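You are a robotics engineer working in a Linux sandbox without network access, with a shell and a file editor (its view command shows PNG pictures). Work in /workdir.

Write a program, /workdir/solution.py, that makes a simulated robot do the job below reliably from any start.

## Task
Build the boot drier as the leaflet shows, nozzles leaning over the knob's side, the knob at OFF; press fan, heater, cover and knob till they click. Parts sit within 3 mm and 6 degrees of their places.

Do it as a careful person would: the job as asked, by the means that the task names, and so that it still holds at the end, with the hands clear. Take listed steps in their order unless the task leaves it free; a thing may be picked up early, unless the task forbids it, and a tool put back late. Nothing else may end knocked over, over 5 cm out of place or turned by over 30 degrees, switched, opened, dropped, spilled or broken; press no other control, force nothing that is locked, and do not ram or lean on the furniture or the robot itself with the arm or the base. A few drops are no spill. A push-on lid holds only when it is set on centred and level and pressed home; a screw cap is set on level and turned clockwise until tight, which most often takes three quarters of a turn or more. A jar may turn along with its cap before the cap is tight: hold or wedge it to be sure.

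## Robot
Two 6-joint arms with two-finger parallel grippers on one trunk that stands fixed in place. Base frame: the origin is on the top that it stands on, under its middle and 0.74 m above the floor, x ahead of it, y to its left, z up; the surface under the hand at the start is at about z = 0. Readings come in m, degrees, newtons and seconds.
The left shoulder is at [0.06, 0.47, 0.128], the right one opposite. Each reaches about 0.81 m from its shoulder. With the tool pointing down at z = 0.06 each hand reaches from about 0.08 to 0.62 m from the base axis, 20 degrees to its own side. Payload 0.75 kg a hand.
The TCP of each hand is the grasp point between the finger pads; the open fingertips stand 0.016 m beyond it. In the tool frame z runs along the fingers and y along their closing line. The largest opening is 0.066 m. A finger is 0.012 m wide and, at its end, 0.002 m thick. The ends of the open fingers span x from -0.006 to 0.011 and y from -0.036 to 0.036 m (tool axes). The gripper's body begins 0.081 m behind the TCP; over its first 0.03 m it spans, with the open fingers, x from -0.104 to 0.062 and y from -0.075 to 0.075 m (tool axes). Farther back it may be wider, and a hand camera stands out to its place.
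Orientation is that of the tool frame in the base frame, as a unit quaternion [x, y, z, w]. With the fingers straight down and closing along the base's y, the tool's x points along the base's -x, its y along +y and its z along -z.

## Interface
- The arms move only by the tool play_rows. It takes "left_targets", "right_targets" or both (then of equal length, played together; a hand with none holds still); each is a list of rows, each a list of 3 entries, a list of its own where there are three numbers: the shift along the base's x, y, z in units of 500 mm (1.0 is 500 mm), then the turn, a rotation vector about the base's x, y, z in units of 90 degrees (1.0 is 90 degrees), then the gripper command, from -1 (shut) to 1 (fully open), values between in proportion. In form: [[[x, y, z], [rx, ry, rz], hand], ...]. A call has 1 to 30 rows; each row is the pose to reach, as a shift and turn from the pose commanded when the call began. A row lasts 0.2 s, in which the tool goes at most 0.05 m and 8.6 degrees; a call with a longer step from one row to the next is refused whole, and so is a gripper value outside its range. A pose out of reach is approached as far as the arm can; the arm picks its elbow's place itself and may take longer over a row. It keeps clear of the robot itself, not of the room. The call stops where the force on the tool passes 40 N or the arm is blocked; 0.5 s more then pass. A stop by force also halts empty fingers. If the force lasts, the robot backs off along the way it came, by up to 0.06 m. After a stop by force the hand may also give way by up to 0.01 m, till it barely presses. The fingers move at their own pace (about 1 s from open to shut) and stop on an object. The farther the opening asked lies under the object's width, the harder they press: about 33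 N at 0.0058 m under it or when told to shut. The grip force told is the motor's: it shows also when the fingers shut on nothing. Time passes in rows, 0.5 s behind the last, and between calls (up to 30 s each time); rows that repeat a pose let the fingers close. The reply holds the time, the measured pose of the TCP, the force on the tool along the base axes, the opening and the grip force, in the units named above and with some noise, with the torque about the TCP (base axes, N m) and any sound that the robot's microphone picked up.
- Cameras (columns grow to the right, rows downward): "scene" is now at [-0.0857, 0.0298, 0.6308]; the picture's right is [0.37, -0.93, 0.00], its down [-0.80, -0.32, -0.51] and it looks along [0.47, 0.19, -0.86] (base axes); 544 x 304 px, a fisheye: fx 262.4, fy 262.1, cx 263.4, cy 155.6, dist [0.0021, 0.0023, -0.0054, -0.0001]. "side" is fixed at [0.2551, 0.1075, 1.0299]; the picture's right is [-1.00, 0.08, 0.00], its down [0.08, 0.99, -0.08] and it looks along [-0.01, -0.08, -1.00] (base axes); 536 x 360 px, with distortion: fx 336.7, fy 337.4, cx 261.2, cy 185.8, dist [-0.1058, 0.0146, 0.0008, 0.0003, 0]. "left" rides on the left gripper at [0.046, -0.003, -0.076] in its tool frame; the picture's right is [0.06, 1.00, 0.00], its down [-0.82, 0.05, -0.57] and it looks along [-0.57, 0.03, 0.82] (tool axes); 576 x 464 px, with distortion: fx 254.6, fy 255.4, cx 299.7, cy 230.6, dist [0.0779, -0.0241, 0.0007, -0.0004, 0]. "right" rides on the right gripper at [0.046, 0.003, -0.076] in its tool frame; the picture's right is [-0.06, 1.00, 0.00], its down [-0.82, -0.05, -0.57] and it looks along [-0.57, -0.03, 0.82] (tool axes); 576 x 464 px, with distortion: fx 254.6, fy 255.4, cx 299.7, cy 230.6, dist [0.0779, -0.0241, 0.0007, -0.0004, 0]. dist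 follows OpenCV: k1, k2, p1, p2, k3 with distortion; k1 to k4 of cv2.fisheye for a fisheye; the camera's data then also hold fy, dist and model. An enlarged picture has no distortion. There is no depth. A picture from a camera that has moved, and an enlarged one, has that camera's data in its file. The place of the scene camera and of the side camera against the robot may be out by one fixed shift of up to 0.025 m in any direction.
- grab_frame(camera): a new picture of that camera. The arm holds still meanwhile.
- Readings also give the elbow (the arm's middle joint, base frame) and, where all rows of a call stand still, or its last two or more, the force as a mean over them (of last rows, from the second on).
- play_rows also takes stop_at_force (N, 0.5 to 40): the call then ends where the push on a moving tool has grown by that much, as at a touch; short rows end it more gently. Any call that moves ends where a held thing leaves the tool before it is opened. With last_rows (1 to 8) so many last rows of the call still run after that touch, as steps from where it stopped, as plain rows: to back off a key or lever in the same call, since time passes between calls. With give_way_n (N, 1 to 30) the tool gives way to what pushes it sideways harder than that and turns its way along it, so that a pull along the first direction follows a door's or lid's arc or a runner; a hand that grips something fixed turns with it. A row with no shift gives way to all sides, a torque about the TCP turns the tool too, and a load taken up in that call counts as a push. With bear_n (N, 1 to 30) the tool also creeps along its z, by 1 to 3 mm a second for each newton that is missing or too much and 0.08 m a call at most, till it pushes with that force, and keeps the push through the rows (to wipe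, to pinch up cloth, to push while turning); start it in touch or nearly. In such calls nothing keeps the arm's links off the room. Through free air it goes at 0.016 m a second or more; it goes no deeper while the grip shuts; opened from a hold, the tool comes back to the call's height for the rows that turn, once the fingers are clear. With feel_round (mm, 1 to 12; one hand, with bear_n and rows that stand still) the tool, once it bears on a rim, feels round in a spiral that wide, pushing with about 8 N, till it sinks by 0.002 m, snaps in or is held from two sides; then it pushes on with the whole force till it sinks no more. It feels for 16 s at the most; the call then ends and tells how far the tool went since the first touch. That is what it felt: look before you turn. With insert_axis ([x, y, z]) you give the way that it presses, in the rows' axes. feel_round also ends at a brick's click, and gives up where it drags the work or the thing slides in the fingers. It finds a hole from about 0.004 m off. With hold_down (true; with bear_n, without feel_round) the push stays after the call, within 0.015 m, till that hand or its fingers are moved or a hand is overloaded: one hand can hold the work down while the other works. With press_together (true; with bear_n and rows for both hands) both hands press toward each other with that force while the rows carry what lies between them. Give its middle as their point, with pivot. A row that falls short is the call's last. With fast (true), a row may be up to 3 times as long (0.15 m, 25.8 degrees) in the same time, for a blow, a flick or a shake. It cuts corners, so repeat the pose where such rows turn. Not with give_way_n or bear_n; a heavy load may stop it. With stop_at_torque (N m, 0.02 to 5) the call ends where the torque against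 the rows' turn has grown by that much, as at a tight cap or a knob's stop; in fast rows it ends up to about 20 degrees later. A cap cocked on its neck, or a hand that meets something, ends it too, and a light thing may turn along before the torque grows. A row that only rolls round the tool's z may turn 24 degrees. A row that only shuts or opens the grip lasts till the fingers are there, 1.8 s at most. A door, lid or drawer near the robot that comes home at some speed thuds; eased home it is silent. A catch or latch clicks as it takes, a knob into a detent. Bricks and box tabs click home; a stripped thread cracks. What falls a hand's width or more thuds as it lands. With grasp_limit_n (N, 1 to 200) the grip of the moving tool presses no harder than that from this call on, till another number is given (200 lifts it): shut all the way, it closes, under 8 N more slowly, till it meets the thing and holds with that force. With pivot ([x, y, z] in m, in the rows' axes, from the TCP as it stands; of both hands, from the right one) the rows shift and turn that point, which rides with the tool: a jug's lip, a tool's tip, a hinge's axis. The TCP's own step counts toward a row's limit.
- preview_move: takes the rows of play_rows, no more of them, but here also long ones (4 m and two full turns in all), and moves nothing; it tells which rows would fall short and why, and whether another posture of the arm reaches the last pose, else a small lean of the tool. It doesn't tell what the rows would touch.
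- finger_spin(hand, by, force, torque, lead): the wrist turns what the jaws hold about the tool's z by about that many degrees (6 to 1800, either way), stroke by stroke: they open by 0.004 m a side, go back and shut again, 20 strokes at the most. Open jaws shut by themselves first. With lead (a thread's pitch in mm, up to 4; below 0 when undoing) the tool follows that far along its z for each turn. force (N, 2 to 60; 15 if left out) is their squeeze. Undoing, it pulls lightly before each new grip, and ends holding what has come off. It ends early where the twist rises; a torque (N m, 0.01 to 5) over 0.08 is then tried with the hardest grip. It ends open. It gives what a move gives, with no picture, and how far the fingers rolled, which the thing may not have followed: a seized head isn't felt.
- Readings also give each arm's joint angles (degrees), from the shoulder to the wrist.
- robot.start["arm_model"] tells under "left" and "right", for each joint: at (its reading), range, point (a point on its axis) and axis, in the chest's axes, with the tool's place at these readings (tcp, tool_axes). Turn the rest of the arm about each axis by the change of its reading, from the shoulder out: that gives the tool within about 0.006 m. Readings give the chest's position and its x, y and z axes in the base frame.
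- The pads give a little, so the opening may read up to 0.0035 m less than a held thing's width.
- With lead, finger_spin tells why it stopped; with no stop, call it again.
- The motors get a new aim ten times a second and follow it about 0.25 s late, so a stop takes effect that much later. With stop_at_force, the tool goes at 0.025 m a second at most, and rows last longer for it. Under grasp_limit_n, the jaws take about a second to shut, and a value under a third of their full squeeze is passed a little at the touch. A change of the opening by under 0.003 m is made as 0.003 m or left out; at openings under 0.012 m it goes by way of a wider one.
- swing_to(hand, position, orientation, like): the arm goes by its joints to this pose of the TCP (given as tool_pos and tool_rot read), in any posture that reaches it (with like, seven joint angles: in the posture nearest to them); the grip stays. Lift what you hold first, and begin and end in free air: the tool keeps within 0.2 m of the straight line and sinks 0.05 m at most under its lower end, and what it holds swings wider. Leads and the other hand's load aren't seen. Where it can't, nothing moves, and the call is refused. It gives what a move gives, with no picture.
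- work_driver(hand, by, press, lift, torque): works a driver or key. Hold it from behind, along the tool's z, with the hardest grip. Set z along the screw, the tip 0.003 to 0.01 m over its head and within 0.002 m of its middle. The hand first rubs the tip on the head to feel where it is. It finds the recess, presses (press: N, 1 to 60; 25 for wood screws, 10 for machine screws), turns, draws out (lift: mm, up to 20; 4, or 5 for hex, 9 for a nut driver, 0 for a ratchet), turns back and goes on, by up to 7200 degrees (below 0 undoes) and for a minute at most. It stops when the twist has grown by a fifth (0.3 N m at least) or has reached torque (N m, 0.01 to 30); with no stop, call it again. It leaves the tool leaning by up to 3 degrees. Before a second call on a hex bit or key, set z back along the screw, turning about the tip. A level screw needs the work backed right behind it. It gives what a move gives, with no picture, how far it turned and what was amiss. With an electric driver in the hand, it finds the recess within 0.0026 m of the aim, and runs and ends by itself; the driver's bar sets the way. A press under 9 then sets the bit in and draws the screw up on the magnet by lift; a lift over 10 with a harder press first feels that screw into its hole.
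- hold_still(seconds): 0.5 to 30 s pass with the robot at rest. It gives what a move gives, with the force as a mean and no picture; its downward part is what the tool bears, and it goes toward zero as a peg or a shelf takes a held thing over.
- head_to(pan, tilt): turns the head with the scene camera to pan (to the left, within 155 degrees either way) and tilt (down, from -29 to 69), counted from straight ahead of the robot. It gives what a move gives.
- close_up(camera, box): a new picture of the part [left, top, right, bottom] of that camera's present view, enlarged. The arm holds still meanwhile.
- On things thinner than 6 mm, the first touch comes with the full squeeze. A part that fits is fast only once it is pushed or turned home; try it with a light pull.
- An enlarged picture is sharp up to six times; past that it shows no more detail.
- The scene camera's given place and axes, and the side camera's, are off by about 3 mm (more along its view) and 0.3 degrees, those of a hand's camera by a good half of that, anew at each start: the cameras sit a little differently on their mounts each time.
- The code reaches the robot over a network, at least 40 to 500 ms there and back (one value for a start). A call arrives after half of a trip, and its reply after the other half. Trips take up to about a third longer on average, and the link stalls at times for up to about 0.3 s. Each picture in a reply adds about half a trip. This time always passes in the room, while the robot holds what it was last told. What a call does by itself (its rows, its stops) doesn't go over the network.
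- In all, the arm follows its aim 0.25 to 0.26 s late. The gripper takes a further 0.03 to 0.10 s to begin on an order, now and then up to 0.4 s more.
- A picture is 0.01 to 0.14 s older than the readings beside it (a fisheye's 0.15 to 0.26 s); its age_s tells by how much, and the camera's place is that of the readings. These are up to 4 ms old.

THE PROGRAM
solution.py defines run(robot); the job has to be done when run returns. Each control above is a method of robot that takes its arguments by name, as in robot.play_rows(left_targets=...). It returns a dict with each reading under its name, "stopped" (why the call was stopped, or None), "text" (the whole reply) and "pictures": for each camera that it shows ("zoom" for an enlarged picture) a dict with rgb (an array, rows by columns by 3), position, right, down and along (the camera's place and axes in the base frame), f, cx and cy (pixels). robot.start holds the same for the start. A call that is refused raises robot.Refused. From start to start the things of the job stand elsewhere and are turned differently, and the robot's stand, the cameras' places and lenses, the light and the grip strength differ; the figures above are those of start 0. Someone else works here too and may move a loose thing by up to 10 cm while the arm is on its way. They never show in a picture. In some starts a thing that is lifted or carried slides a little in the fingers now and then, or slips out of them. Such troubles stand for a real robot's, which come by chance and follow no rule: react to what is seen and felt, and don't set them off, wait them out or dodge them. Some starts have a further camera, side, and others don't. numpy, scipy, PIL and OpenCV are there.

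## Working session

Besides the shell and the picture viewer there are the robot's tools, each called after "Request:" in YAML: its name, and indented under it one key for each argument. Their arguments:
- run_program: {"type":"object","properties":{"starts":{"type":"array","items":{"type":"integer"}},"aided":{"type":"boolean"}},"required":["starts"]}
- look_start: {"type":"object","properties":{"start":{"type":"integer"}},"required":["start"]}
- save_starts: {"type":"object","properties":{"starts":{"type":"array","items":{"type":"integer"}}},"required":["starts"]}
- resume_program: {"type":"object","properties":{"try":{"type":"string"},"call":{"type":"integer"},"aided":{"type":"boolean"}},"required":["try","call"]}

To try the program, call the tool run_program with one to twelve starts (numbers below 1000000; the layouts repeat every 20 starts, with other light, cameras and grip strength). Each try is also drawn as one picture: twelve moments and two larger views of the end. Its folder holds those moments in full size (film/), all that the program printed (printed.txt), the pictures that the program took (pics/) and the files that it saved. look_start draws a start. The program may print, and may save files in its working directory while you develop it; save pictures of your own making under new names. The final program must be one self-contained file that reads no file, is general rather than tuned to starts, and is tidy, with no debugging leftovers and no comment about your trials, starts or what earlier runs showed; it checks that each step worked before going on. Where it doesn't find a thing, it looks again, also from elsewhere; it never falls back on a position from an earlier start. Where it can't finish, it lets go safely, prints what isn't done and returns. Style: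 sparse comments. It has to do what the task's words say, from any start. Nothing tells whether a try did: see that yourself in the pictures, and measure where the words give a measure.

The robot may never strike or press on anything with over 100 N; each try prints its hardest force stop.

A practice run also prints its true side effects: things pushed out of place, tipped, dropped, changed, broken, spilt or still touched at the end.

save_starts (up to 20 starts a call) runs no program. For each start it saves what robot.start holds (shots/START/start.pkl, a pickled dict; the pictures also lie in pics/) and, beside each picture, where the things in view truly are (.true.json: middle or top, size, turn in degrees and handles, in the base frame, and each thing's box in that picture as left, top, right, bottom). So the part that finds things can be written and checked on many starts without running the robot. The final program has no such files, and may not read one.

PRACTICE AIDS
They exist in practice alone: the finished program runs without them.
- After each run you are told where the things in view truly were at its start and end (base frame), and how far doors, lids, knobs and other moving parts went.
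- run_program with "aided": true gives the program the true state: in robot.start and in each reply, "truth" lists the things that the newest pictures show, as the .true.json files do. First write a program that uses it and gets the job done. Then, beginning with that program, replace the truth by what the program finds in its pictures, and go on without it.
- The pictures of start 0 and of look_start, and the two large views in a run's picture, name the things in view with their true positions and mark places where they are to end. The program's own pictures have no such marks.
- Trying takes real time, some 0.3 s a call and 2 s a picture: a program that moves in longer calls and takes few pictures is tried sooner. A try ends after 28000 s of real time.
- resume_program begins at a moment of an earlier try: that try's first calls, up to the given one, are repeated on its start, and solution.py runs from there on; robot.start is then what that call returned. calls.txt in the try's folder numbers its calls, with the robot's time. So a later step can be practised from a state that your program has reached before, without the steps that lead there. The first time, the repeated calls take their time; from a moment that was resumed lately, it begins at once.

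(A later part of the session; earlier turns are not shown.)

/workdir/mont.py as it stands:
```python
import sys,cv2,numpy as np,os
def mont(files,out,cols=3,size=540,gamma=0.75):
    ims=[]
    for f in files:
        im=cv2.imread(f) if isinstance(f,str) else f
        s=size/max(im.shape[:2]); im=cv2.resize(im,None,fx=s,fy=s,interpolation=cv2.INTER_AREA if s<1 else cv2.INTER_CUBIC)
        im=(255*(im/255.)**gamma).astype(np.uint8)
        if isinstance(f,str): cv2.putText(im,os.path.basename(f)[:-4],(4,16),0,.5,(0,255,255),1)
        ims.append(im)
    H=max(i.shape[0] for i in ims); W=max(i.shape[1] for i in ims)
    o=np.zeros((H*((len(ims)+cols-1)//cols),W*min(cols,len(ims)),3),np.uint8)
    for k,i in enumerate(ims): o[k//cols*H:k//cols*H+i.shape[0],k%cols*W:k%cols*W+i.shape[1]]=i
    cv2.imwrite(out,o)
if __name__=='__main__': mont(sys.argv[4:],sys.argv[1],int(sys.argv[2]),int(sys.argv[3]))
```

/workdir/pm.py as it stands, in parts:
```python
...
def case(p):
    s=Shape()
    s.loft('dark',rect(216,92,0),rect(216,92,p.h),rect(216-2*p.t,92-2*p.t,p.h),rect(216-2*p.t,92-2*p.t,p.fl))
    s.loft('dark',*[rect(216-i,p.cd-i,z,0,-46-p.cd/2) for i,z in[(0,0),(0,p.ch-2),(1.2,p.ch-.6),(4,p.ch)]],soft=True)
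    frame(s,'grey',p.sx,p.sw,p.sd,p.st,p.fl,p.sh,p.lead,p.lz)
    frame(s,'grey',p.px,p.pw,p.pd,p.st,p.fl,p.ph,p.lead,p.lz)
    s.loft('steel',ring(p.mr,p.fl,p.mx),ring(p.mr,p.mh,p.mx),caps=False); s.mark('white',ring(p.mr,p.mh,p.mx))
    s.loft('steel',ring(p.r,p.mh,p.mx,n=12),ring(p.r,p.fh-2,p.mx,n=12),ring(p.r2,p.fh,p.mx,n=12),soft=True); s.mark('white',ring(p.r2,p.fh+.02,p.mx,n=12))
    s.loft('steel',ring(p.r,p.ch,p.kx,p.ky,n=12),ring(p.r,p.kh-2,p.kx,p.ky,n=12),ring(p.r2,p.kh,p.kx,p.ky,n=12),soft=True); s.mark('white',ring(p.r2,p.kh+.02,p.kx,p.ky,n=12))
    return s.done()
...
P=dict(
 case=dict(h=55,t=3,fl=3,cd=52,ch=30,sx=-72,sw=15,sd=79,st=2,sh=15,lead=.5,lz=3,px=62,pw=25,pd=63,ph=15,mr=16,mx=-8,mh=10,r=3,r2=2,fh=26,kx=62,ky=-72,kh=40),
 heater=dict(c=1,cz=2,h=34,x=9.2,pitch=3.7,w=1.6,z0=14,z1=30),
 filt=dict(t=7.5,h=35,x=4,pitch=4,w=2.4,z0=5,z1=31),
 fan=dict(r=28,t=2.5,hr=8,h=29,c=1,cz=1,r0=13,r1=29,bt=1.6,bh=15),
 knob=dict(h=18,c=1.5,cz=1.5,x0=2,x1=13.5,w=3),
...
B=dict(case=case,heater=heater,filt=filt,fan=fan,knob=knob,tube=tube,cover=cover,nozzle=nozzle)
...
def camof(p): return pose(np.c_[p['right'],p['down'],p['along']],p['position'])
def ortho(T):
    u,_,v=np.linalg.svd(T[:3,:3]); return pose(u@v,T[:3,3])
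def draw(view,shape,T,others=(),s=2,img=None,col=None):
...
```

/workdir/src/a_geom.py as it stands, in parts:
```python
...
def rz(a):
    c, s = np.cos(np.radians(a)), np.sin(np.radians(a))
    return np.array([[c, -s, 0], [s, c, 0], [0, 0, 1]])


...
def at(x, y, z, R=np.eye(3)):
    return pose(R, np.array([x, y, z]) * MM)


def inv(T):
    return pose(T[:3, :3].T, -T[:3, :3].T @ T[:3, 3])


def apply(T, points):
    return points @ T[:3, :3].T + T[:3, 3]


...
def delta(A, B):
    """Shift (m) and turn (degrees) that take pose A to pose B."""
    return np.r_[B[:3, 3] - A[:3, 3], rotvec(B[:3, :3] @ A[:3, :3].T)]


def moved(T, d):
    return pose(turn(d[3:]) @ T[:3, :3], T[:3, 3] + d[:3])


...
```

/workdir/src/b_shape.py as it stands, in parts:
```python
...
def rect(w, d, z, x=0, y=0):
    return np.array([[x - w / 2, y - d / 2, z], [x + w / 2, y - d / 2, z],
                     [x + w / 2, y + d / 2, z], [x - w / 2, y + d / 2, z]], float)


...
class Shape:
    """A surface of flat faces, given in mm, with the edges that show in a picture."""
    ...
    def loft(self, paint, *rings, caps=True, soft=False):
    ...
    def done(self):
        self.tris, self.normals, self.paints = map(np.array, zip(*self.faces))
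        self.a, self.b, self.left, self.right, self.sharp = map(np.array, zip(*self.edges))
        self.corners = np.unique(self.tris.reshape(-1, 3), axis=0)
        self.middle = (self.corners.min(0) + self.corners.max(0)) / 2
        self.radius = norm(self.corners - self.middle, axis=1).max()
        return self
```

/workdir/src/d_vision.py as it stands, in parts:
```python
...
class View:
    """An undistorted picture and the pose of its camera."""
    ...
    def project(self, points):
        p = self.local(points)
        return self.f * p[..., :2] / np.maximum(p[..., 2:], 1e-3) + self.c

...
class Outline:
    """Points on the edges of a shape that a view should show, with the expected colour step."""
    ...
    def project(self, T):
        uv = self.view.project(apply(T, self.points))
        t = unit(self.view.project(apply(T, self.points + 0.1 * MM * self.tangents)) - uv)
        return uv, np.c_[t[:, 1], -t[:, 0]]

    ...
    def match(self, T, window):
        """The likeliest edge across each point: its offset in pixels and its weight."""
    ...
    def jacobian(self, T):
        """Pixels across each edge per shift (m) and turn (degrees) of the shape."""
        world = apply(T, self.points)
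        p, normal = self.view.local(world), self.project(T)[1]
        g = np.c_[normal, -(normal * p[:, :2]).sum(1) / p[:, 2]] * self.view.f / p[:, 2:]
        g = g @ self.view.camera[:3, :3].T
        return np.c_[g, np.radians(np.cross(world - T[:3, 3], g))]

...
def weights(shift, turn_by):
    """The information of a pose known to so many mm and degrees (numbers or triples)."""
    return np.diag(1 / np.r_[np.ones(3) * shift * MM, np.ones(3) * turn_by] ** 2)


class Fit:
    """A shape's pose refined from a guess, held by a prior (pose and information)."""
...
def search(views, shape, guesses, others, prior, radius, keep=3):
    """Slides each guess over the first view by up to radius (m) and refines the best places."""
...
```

View /workdir/v/a.png

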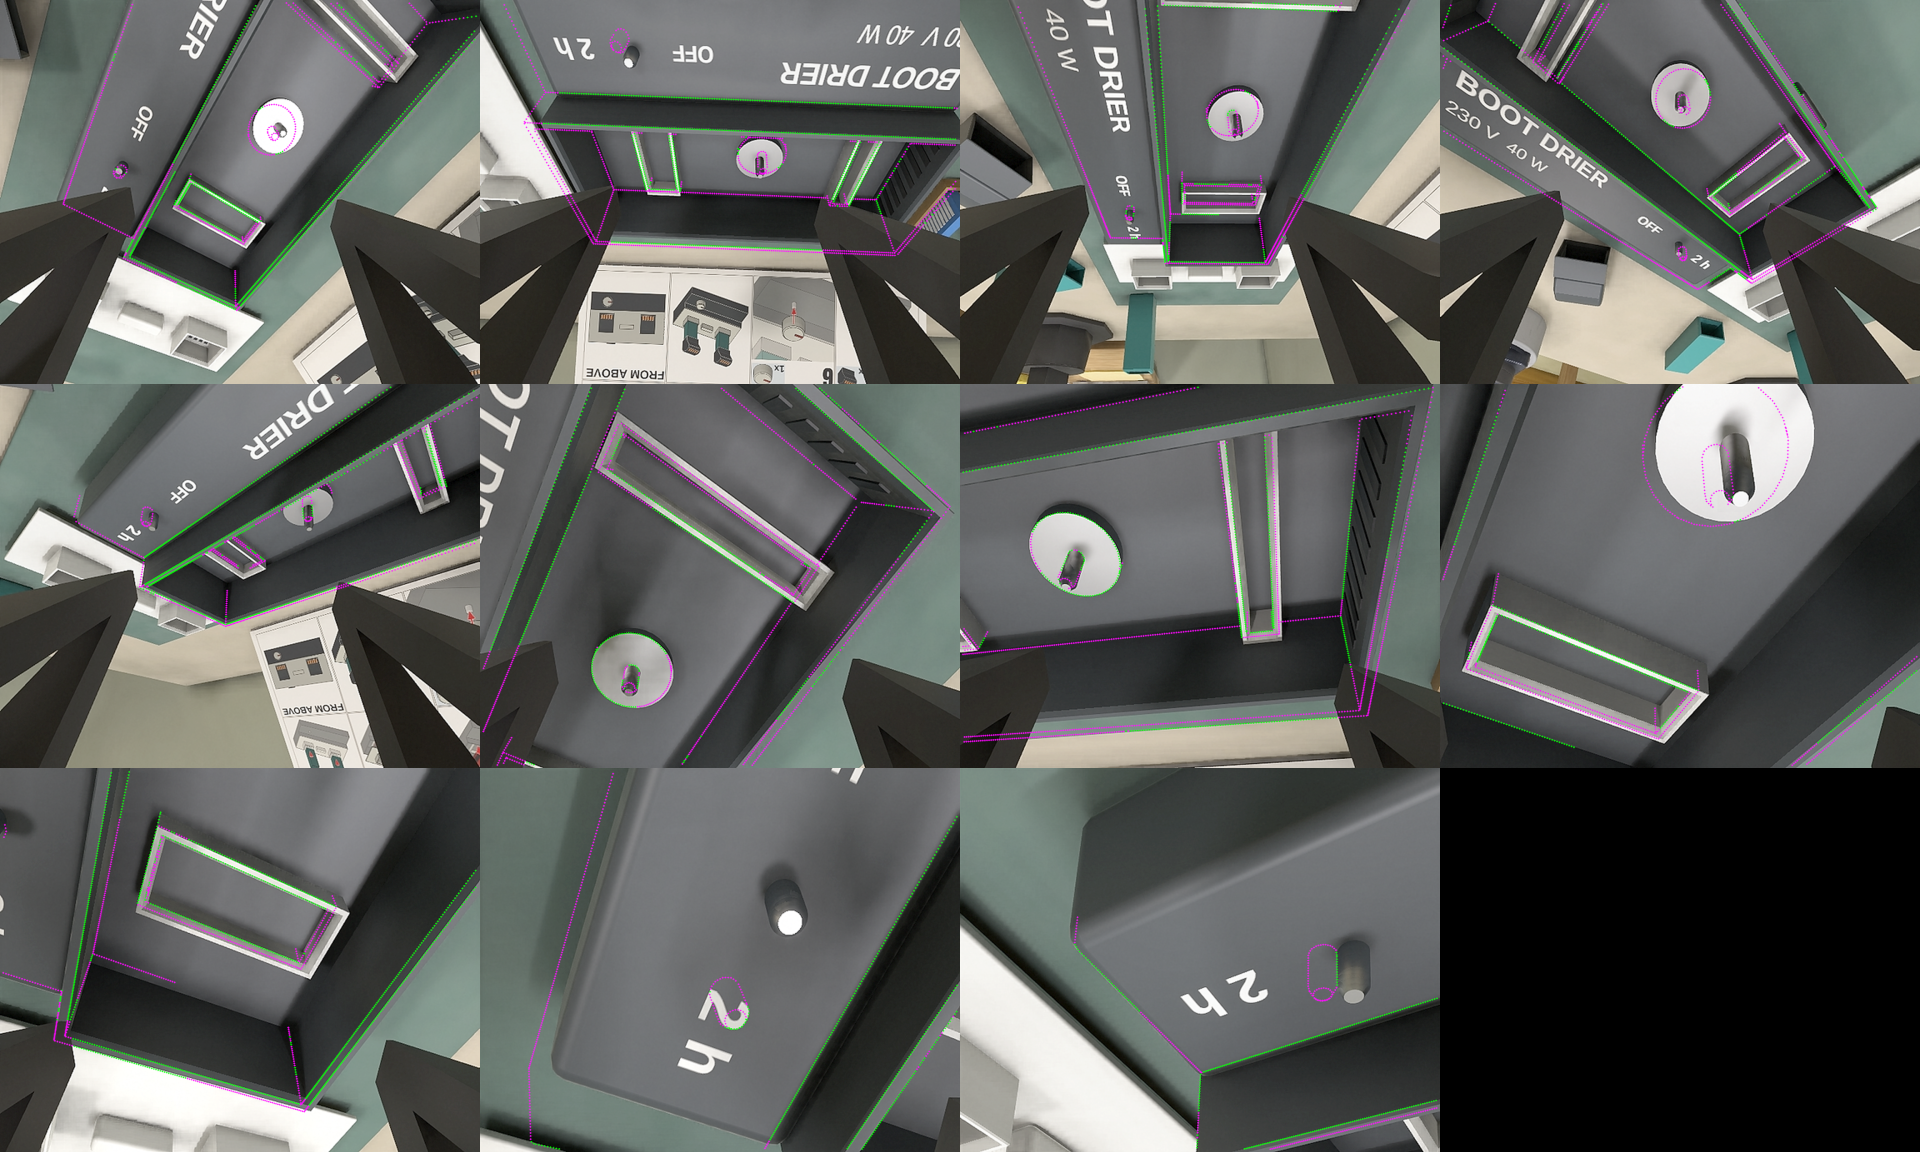

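```bash
cd /workdir; cat > ba.py <<'EOF'
from pm import *
import sys
board=(Shape().loft('board',rect(700,270,-6),rect(700,270,-.1)).done())
def ba(name,views,free=None,wins=(10,8,8,6,6,5,4,4,3,3,2,2,1.5,1.5),sig=2.0,fixed=(),pw=None,z0=0):
    keys=[k for k in (free or P[name]) if k not in fixed]; p0=dict(P[name]); p=dict(p0)
    Vs=[View(v[0],ortho(camof(v[0]))) for v in views]; Ts=[v[1] for v in views]
    for win in wins:
        sh=B[name](NS(**p)); D=[]
        for k in keys:
            q=dict(p); q[k]+=1e-3; s2=B[name](NS(**q)); D.append((s2.a-sh.a,s2.b-sh.b))
        n=len(keys); N=n+6*len(Vs); blocks=[]
        for i,(v,T) in enumerate(zip(Vs,Ts)):
            o=Outline(v,sh,T,[(board,T@at(0,0,z0))] if name!='tube' else [],900); off,rate=o.match(T,win); Jp=o.jacobian(T)
            J=np.zeros((len(off),N)); J[:,n+6*i:n+6*i+6]=Jp
            for j,(da,db) in enumerate(D):
                d=(da[o.edge]*(1-o.along[:,None])+db[o.edge]*o.along[:,None])@T[:3,:3].T*1e3
                J[:,j]=(Jp[:,:3]*d).sum(1)
            blocks.append((J,off,rate*(.25+o.trust)))
        J,off,w0=map(np.concatenate,zip(*blocks)); d=np.zeros(N)
        pr=np.r_[np.full(n,1/sig**2),np.tile(np.diag(weights(20,10)),len(Vs))]; pull=np.r_[[p0[k]-p[k] for k in keys],np.zeros(N-n)]
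        for width in(1.5,1,.7,.5):
            w=.2*w0/(1+((off-J@d)/(width*win))**2)**2/max(.5,win/3)**2
            H=J.T@(J*w[:,None])+np.diag(pr); d=np.linalg.solve(H,J.T@(w*off)+pr*pull)
        for j,k in enumerate(keys): p[k]+=d[j]
        Ts=[moved(T,d[n+6*i:n+6*i+6]) for i,T in enumerate(Ts)]
    sd=np.sqrt(np.diag(np.linalg.inv(H)))
    print(name,' '.join('%s=%.2f(%.2f)'%(k,p[k],sd[j]) for j,k in enumerate(keys)))
    P[name]=p; sh=B[name](NS(**p)); ims=[]
    for i,v in enumerate(Vs):
        f=Fit([v],sh,Ts[i],[(board,Ts[i]@at(0,0,z0))] if name!='tube' else [],windows=(3,2,1.5)); Ts[i]=f.T; ims.append(draw(v,sh,f.T)); print('%.2f'%f.score,end=' ')
    print()
    return [(v[0],T)+tuple(v[2:]) for v,T in zip(views,Ts)],ims
def store(name):
    J=json.load(open('P.json')) if os.path.exists('P.json') else {}
    J[name]={k:round(float(v),3) for k,v in P[name].items()}; json.dump(J,open('P.json','w'))
L13=[r['pictures']['zoom'] for r in pickle.load(open('runs/003_start13/log.pkl','rb')) if 'zoom' in r['pictures']]
def far(name,k,T):
    sh=B[name](NS(**P[name])); out=[]
    for p in(L13[k],L13[k+10]):
        v=View(p,ortho(camof(p))); f=search([v],sh,[T],[(board,T)],(T,weights(20,.5)),.03,5); out.append((p,f.T,-1))
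        print('far',name,round(f.score,2),np.round(delta(T,f.T)*[1e3,1e3,1e3,1,1,1],1))
    return out
EOF
cat > m2.py <<'EOF'
from ba import *
V=far('case',0,at(294.5,-25,6,rz(-90)))
H=pickle.load(open('v/views_case.pkl','rb'))
W,ims=ba('case',V+[H[i] for i in(0,1,2,3,4,6)],wins=(14,12,12,10,10,10,8,8,8,6,6,5,4,4,3,3,2,2,1.5,1.5),sig=4)
store('case'); mont(ims,'v/a.png',3,640)
EOF
python3 m2.py
```

```text
far case 0.41 [-10.7 -11.4  -2.9  -0.1   0.    0.1]
far case 0.4 [-13.1 -18.9  -5.   -0.    0.1  -0. ]
case h=54.83(0.48) t=2.62(0.02) fl=1.47(0.49) cd=60.36(0.18) ch=27.35(0.48) sx=-72.07(0.04) sw=15.28(0.04) sd=80.19(0.30) st=3.24(0.04) sh=27.37(0.51) lead=-1.00(0.29) lz=-1.86(0.30) px=61.88(0.08) pw=25.71(0.09) pd=63.72(0.16) ph=23.67(0.49) mr=16.17(0.03) mx=-7.88(0.06) mh=17.77(0.48) r=3.03(0.06) r2=-0.17(0.74) fh=28.58(0.81) kx=58.87(0.94) ky=-73.58(0.78) kh=33.78(1.22)
0.63 0.60 0.38 0.56 0.48 0.45 0.52 0.65 
```

View /workdir/v/a.png

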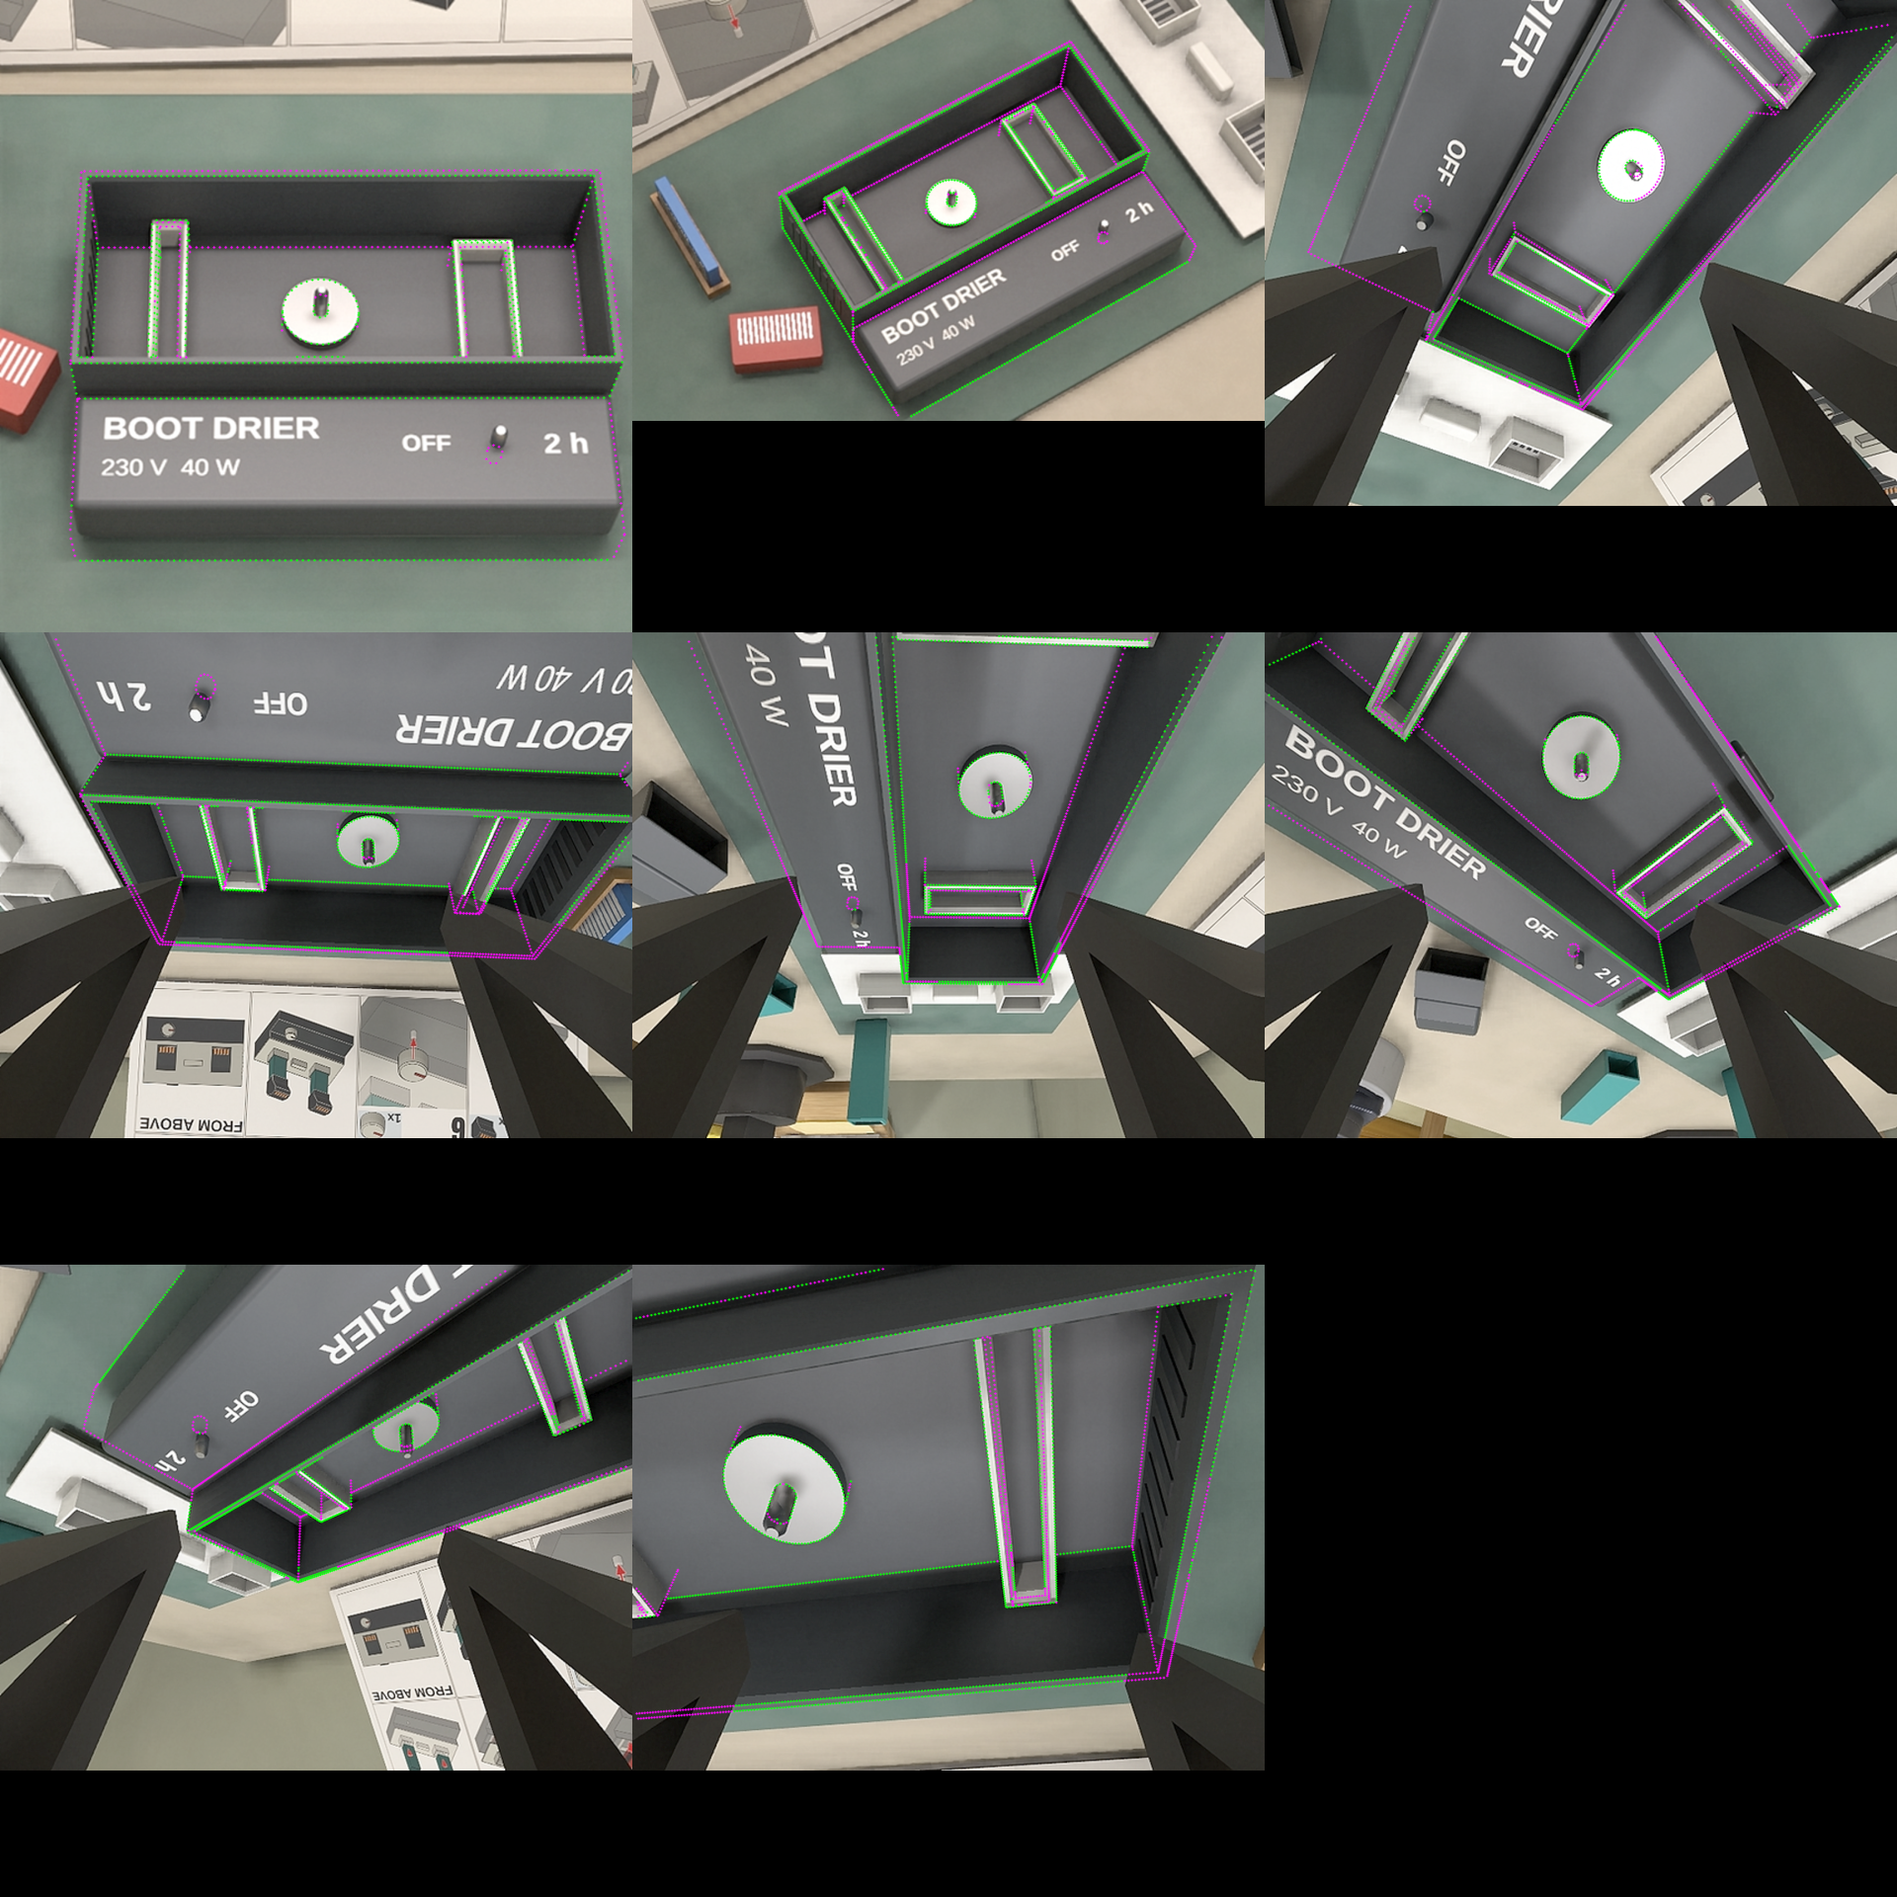

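```bash
cd /workdir; cat > grid.py <<'EOF'
import cv2,numpy as np,sys
def grid(im,box,s,step=20,gamma=.6):
    x0,y0,x1,y1=box; im=cv2.resize(im[y0:y1,x0:x1],None,fx=s,fy=s,interpolation=cv2.INTER_CUBIC)
    im=(255*(im/255.)**gamma).astype(np.uint8)
    for x in range((x0//step+1)*step,x1,step):
        X=int((x-x0+.5)*s); cv2.putText(im,str(x),(X-10,10),0,.35,(0,255,255),1)
        for y in range((y0//step+1)*step,y1,step):
            Y=int((y-y0+.5)*s); cv2.circle(im,(X,Y),1,(0,255,255),-1)
    for y in range((y0//step+1)*step,y1,step): cv2.putText(im,str(y),(0,int((y-y0+.5)*s)+3),0,.35,(0,255,255),1)
    return im
EOF
cat > m3.py <<'EOF'
from ba import *
from grid import grid
a=grid(L13[0]['rgb'][:,:,::-1],(50,130,544,480),2.4); b=grid(L13[10]['rgb'][:,:,::-1],(110,30,480,355),3)
W=max(a.shape[1],b.shape[1]); cv2.imwrite('v/a.png',np.vstack([np.pad(i,((0,0),(0,W-i.shape[1]),(0,0))) for i in(a,b)]))
EOF
python3 m3.py
```

```text
(no output)
```

View /workdir/v/a.png

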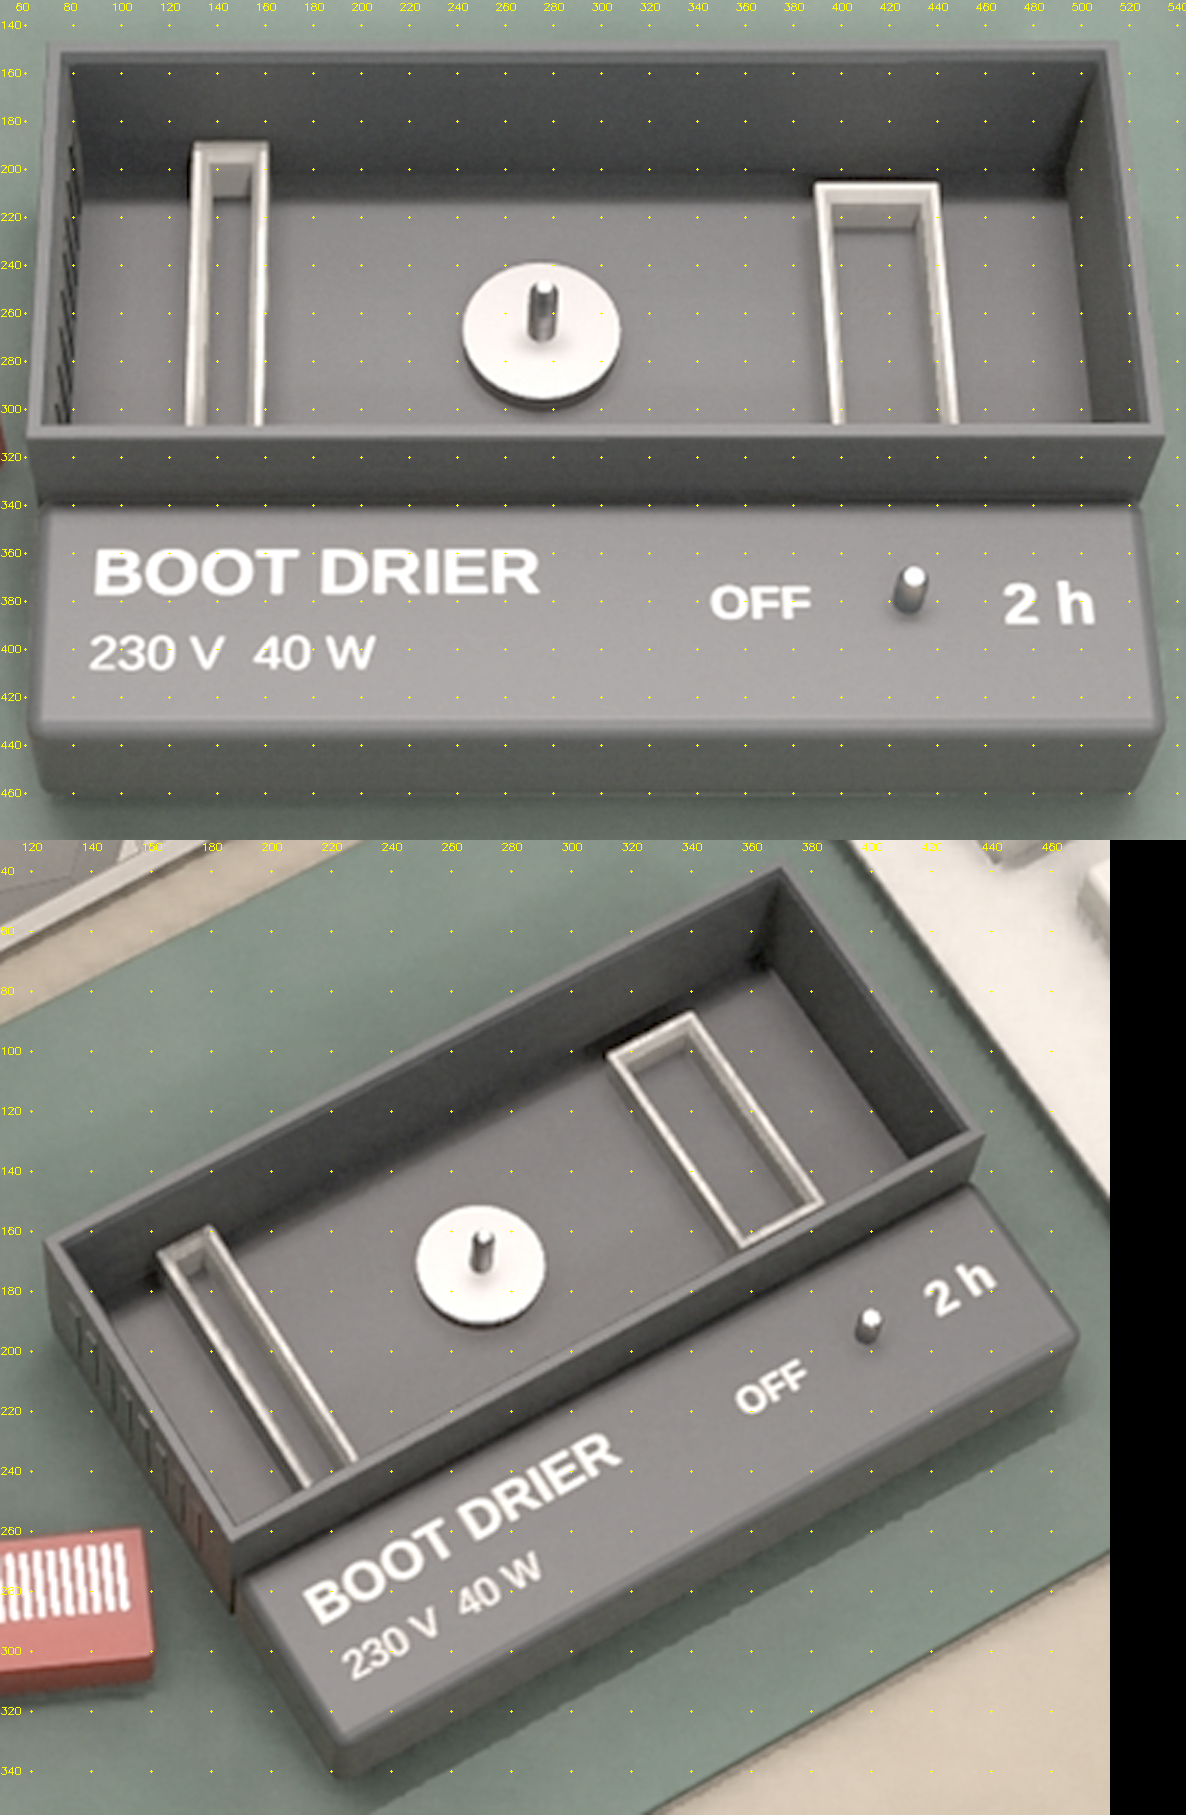

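```bash
cd /workdir; cat > m3.py <<'EOF'
from ba import *
from scipy.optimize import least_squares
V=[View(p,ortho(camof(p))) for p in(L13[0],L13[10])]
T=at(294.5,-25,6,rz(-90))
g=dict(h=55,ch=28,cd=52,sh=22,sd=80,ph=18,mh=13,fh=28,kh=38,kx=62,ky=-70,fl=6,mx=-8,t=4)
def pts(p):
    return [([-108,46,p.h],(69.5,147),(124.5,162)),([108,46,p.h],(515,147),(370,35.5)),([108,-46,p.h],(535,311),(438,128)),([-108,-46,p.h],(61,311.5),(188,263.5)),
     ([108,-46,p.ch],(524.5,339),(433.5,144)),([-108,-46,p.ch],(66,339),(189,275)),([-107,-45-p.cd,p.ch],(63,431),(223,330)),([107,-45-p.cd,p.ch],(533,431),(468,194)),
     ([-107,-45-p.cd,1],(68,459),(222,342)),([107,-45-p.cd,1],(523,460),(463,209)),
     ([-79.6,p.sd/2,p.sh],(130,188.5),(161.5,167)),([-64.4,p.sd/2,p.sh],(161,188.5),(179.5,158)),([49.2,32,p.ph],(388.5,205.5),(311.5,101)),([74.8,32,p.ph],(440,205.5),(340.5,87)),([49.2,-32,p.ph],None,(357,166)),
     ([p.mx,0,p.mh],(275.3,267.5),(270,171.5)),([p.mx,0,p.fh],(276.3,249.5),(270.8,162)),([p.kx,p.ky,p.kh],(430,369.5),(400,189)),([108-p.t,46-p.t,p.fl],(494,213),(366,72))]
def res(x):
    p=NS(**dict(zip(g,x))); r=[]
    for X,a,b in pts(p):
        for i,u in enumerate((a,b)):
            if u: r+=list(V[i].project(apply(moved(T,x[len(g)+6*i:len(g)+6*i+6]),np.array(X)*MM))-u)
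    e=x[len(g):].reshape(2,6)
    return np.r_[r,e[:,3:].ravel()/.3,(e[0,:3]-e[1,:3])/.006]
s=least_squares(res,np.r_[list(g.values()),np.zeros(12)],x_scale='jac')
print(dict(zip(g,np.round(s.x,1).tolist())),np.round(s.x[len(g):].reshape(2,6)*[1e3,1e3,1e3,1,1,1],1),np.round(s.fun,1))
EOF
python3 m3.py
```

```text
{'h': 55.9, 'ch': 30.5, 'cd': 49.6, 'sh': 26.7, 'sd': 83.4, 'ph': 25.8, 'mh': 19.0, 'fh': 35.7, 'kh': 44.7, 'kx': 59.8, 'ky': -69.9, 'fl': -1.2, 'mx': -8.2, 't': 0.4} [[ -9.9 -11.4  -6.    0.1   0.3   0.2]
 [-12.4 -17.6  -9.9  -0.    0.3  -0.1]] [ 0.3 -0.1  0.7  0.9  0.1 -0.2  1.4 -0.6  0.3  0.5  0.5  0.  -0.5  0.2
 -0.3  0.   0.2 -0.8 -0.3 -1.1 -0.5 -0.5 -1.3  1.  -0.4  1.3 -0.4 -0.1
  0.5  0.9  0.2 -0.   0.3 -0.3 -0.3  0.6 -1.7 -1.6 -1.6  0.5  1.1  0.1
  0.7 -0.3  0.5  0.1  0.  -0.4  0.5  0.1  1.3  0.4  0.3  0.1  0.3 -0.3
  0.5  0.2 -0.6  0.1  0.5 -0.2 -0.3  0.   0.9 -0.   0.  -0.  -0.   0.1
  0.2 -0.  -3.1 -0.5  0.5  0.9  0.7 -0.1  1.1 -0.3  0.4  1.   0.6]
```

```bash
cd /workdir; rm P.json; python3 - <<'EOF'
s=open('pm.py').read()
s=s.replace("s.loft('dark',rect(216,92,0),rect(216,92,p.h),rect(216-2*p.t,92-2*p.t,p.h),rect(216-2*p.t,92-2*p.t,p.fl))",
"s.loft('dark',rect(216,p.D,0),rect(216,p.D,p.h),rect(216-2*p.t0,p.D-2*p.t0,p.h),rect(216-2*p.t,p.D-2*p.t,p.h-p.tz),rect(216-2*p.t,p.D-2*p.t,p.fl))")
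s=s.replace("0,-46-p.cd/2)","0,-p.D/2-p.cd/2)")
s=s.replace("case=dict(h=55,t=3,fl=3,cd=52,ch=30,sx=-72,sw=15,sd=79,st=2,sh=15,lead=.5,lz=3,px=62,pw=25,pd=63,ph=15,mr=16,mx=-8,mh=10,r=3,r2=2,fh=26,kx=62,ky=-72,kh=40)",
"case=dict(h=55,D=92,t0=2.5,t=4,tz=4,fl=6,cd=50,ch=30,sx=-72,sw=15.2,sd=79.5,st=1.5,sh=25,lead=1.5,lz=4,px=62,pw=25.6,pd=63.6,ph=22,mr=16,mx=-8,mh=16,r=3,r2=2,fh=31,kx=60,ky=-70,kh=42)")
open('pm.py','w').write(s)
EOF
python3 m1.py case; sed -i 's/wins=(14,12,12,10,10,10,8,8,8,6,6,5,4,4,3,3,2,2,1.5,1.5),sig=4/wins=(8,8,6,6,6,5,5,4,4,3,3,3,2,2,1.5,1.5),sig=2,fixed=["h"]/; s/,3,640/,3,520/' m2.py; python3 m2.py;  python3 m1.py case; python3 m2.py
```

```text
case 5 0.4 672 [-11.4  11.5  -0.3  -2.    5.3  -0.2] 0.14
case 9 0.46 596 [-10.3  19.7  -5.1   2.3   6.2   2.2] 0.12
case 13 0.46 807 [-7.9  6.7  1.8 -1.5  5.3  0.7] 0.13
case 17 0.36 989 [-10.8   8.8   7.8  -1.1   6.2  -0.3] 0.12
case 21 0.59 702 [  0.8  26.  -10.6   2.1   3.7   3.2] 0.11
case 25 0.52 1377 [-8.9 10.6  5.3  0.8  6.7  0.8] 0.13
case 29 0.48 659 [-2.  16.3 -3.8  0.7  4.3  2.4] 0.16
case 33 0.48 633 [-3.4 14.8 -0.8  0.8  4.8  1.8] 0.11
case 37 0.43 1128 [-6.6 12.9 -0.4  0.6  4.9  0.4] 0.17
case 41 0.32 263 [-9.7 -9.9 -7.  -0.3  9.7 -0.1] 0.08
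case 45 0.55 264 [  5.8  28.7 -11.3   3.7   2.6   4.9] 0.07
far case 0.42 [-10.6 -11.5  -3.8  -0.    0.3   0.2]
far case 0.46 [-13.3 -16.3  -3.   -0.4  -0.2  -0. ]
case D=91.66(0.07) t0=2.62(0.02) t=2.63(0.02) tz=-0.05(0.03) fl=1.86(0.09) cd=52.92(0.10) ch=27.36(0.09) sx=-72.16(0.03) sw=15.26(0.04) sd=79.38(0.28) st=3.35(0.03) sh=27.83(0.15) lead=-0.38(0.08) lz=3.97(1.99) px=62.18(0.07) pw=25.57(0.08) pd=63.92(0.19) ph=23.42(0.13) mr=16.13(0.03) mx=-8.01(0.05) mh=17.81(0.08) r=3.01(0.04) r2=1.63(0.08) fh=34.87(0.15) kx=60.31(0.17) ky=-69.95(0.17) kh=43.32(0.41)
0.62 0.55 0.57 0.57 0.55 0.49 0.54 0.67 
case 5 0.5 783 [-12.   12.1  -4.    0.4   5.6  -0.2] 0.13
case 9 0.57 631 [-6.  19.9 -8.5  1.5  4.4  1.7] 0.12
case 13 0.51 703 [-7.9  6.5 -2.5 -0.9  4.2  0.7] 0.13
case 17 0.47 918 [-13.2   9.7   5.4  -0.8   8.8  -0.6] 0.14
case 21 0.55 740 [  3.4  26.  -12.6   1.8   2.9   3. ] 0.12
case 25 0.64 1288 [-8.5 10.1  3.4 -0.2  5.3  0.9] 0.16
case 29 0.64 1220 [-2.  16.3 -5.7  0.8  4.7  2.4] 0.19
case 33 0.3 530 [-1.6 11.2 -8.9 -1.9  2.9  1.4] 0.11
case 37 0.48 960 [-6.7 13.4 -3.9  0.5  4.1  0.4] 0.16
case 41 0.47 258 [ -5.4  10.4 -17.5   0.5   9.9   0.3] 0.08
case 45 0.41 248 [ -0.   20.   15.3   5.4 -12.5   5.3] 0.07
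far case 0.68 [ -9.3 -11.5  -5.   -0.1  -0.3   0.2]
far case 0.6 [-12.6 -16.4  -6.6  -0.1   0.   -0. ]
case D=91.66(0.07) t0=2.62(0.02) t=2.63(0.02) tz=-0.05(0.03) fl=1.87(0.09) cd=52.96(0.10) ch=27.35(0.09) sx=-72.16(0.03) sw=15.26(0.04) sd=79.34(0.26) st=3.35(0.03) sh=27.86(0.15) lead=-0.46(0.10) lz=3.60(1.14) px=62.18(0.07) pw=25.57(0.08) pd=63.98(0.19) ph=23.41(0.13) mr=16.13(0.03) mx=-8.01(0.05) mh=17.82(0.08) r=3.01(0.04) r2=1.63(0.08) fh=34.89(0.16) kx=60.30(0.18) ky=-69.95(0.17) kh=43.37(0.41)
0.62 0.55 0.57 0.58 0.55 0.49 0.55 0.67 
```

View /workdir/v/a.png

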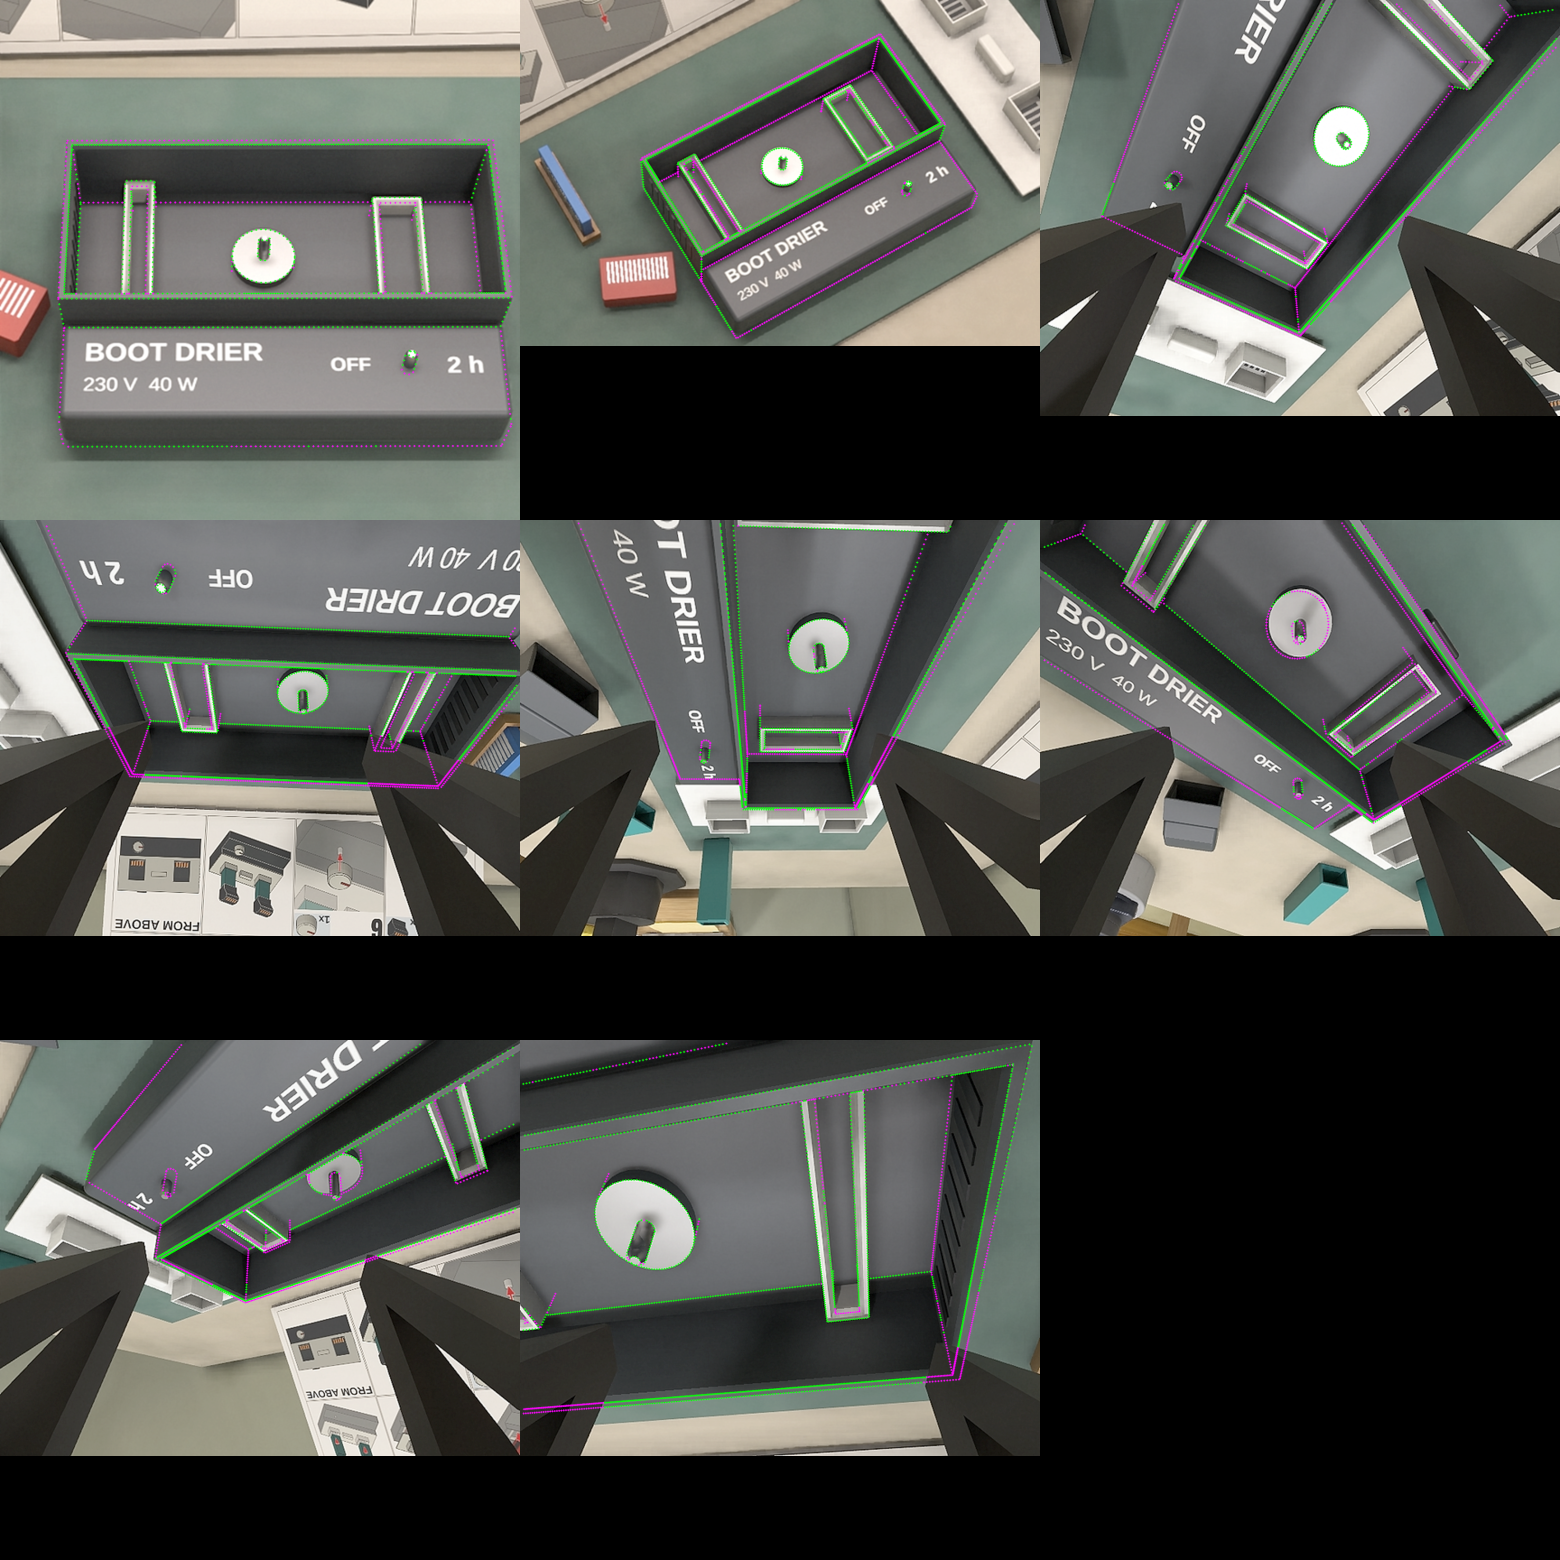

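```bash
cd /workdir; python3 - <<'EOF'
import cv2,numpy as np
from grid import grid
R='runs/004_start10/'
a=[grid(cv2.imread(R+'029_slot.png'),(290,200,500,420),2.6),grid(cv2.imread(R+'029_slot.png'),(366,0,576,220),2.6),grid(cv2.imread(R+'037_pocket.png'),(240,120,450,340),2.6),
grid(cv2.imread(R+'033_motor.png'),(160,244,370,464),2.6),grid(cv2.imread(R+'025_slot.png'),(320,120,530,340),2.6),grid(cv2.imread(R+'037_pocket.png'),(260,244,470,464),2.6)]
cv2.imwrite('v/a.png',np.vstack([np.hstack(a[:3]),np.hstack(a[3:])]))
EOF
```

```text
Traceback (most recent call last):
  File "<stdin>", line 6, in <module>
ValueError: all the input array dimensions except for the concatenation axis must match exactly, but along dimension 0, the array at index 0 has size 564 and the array at index 1 has size 572
```

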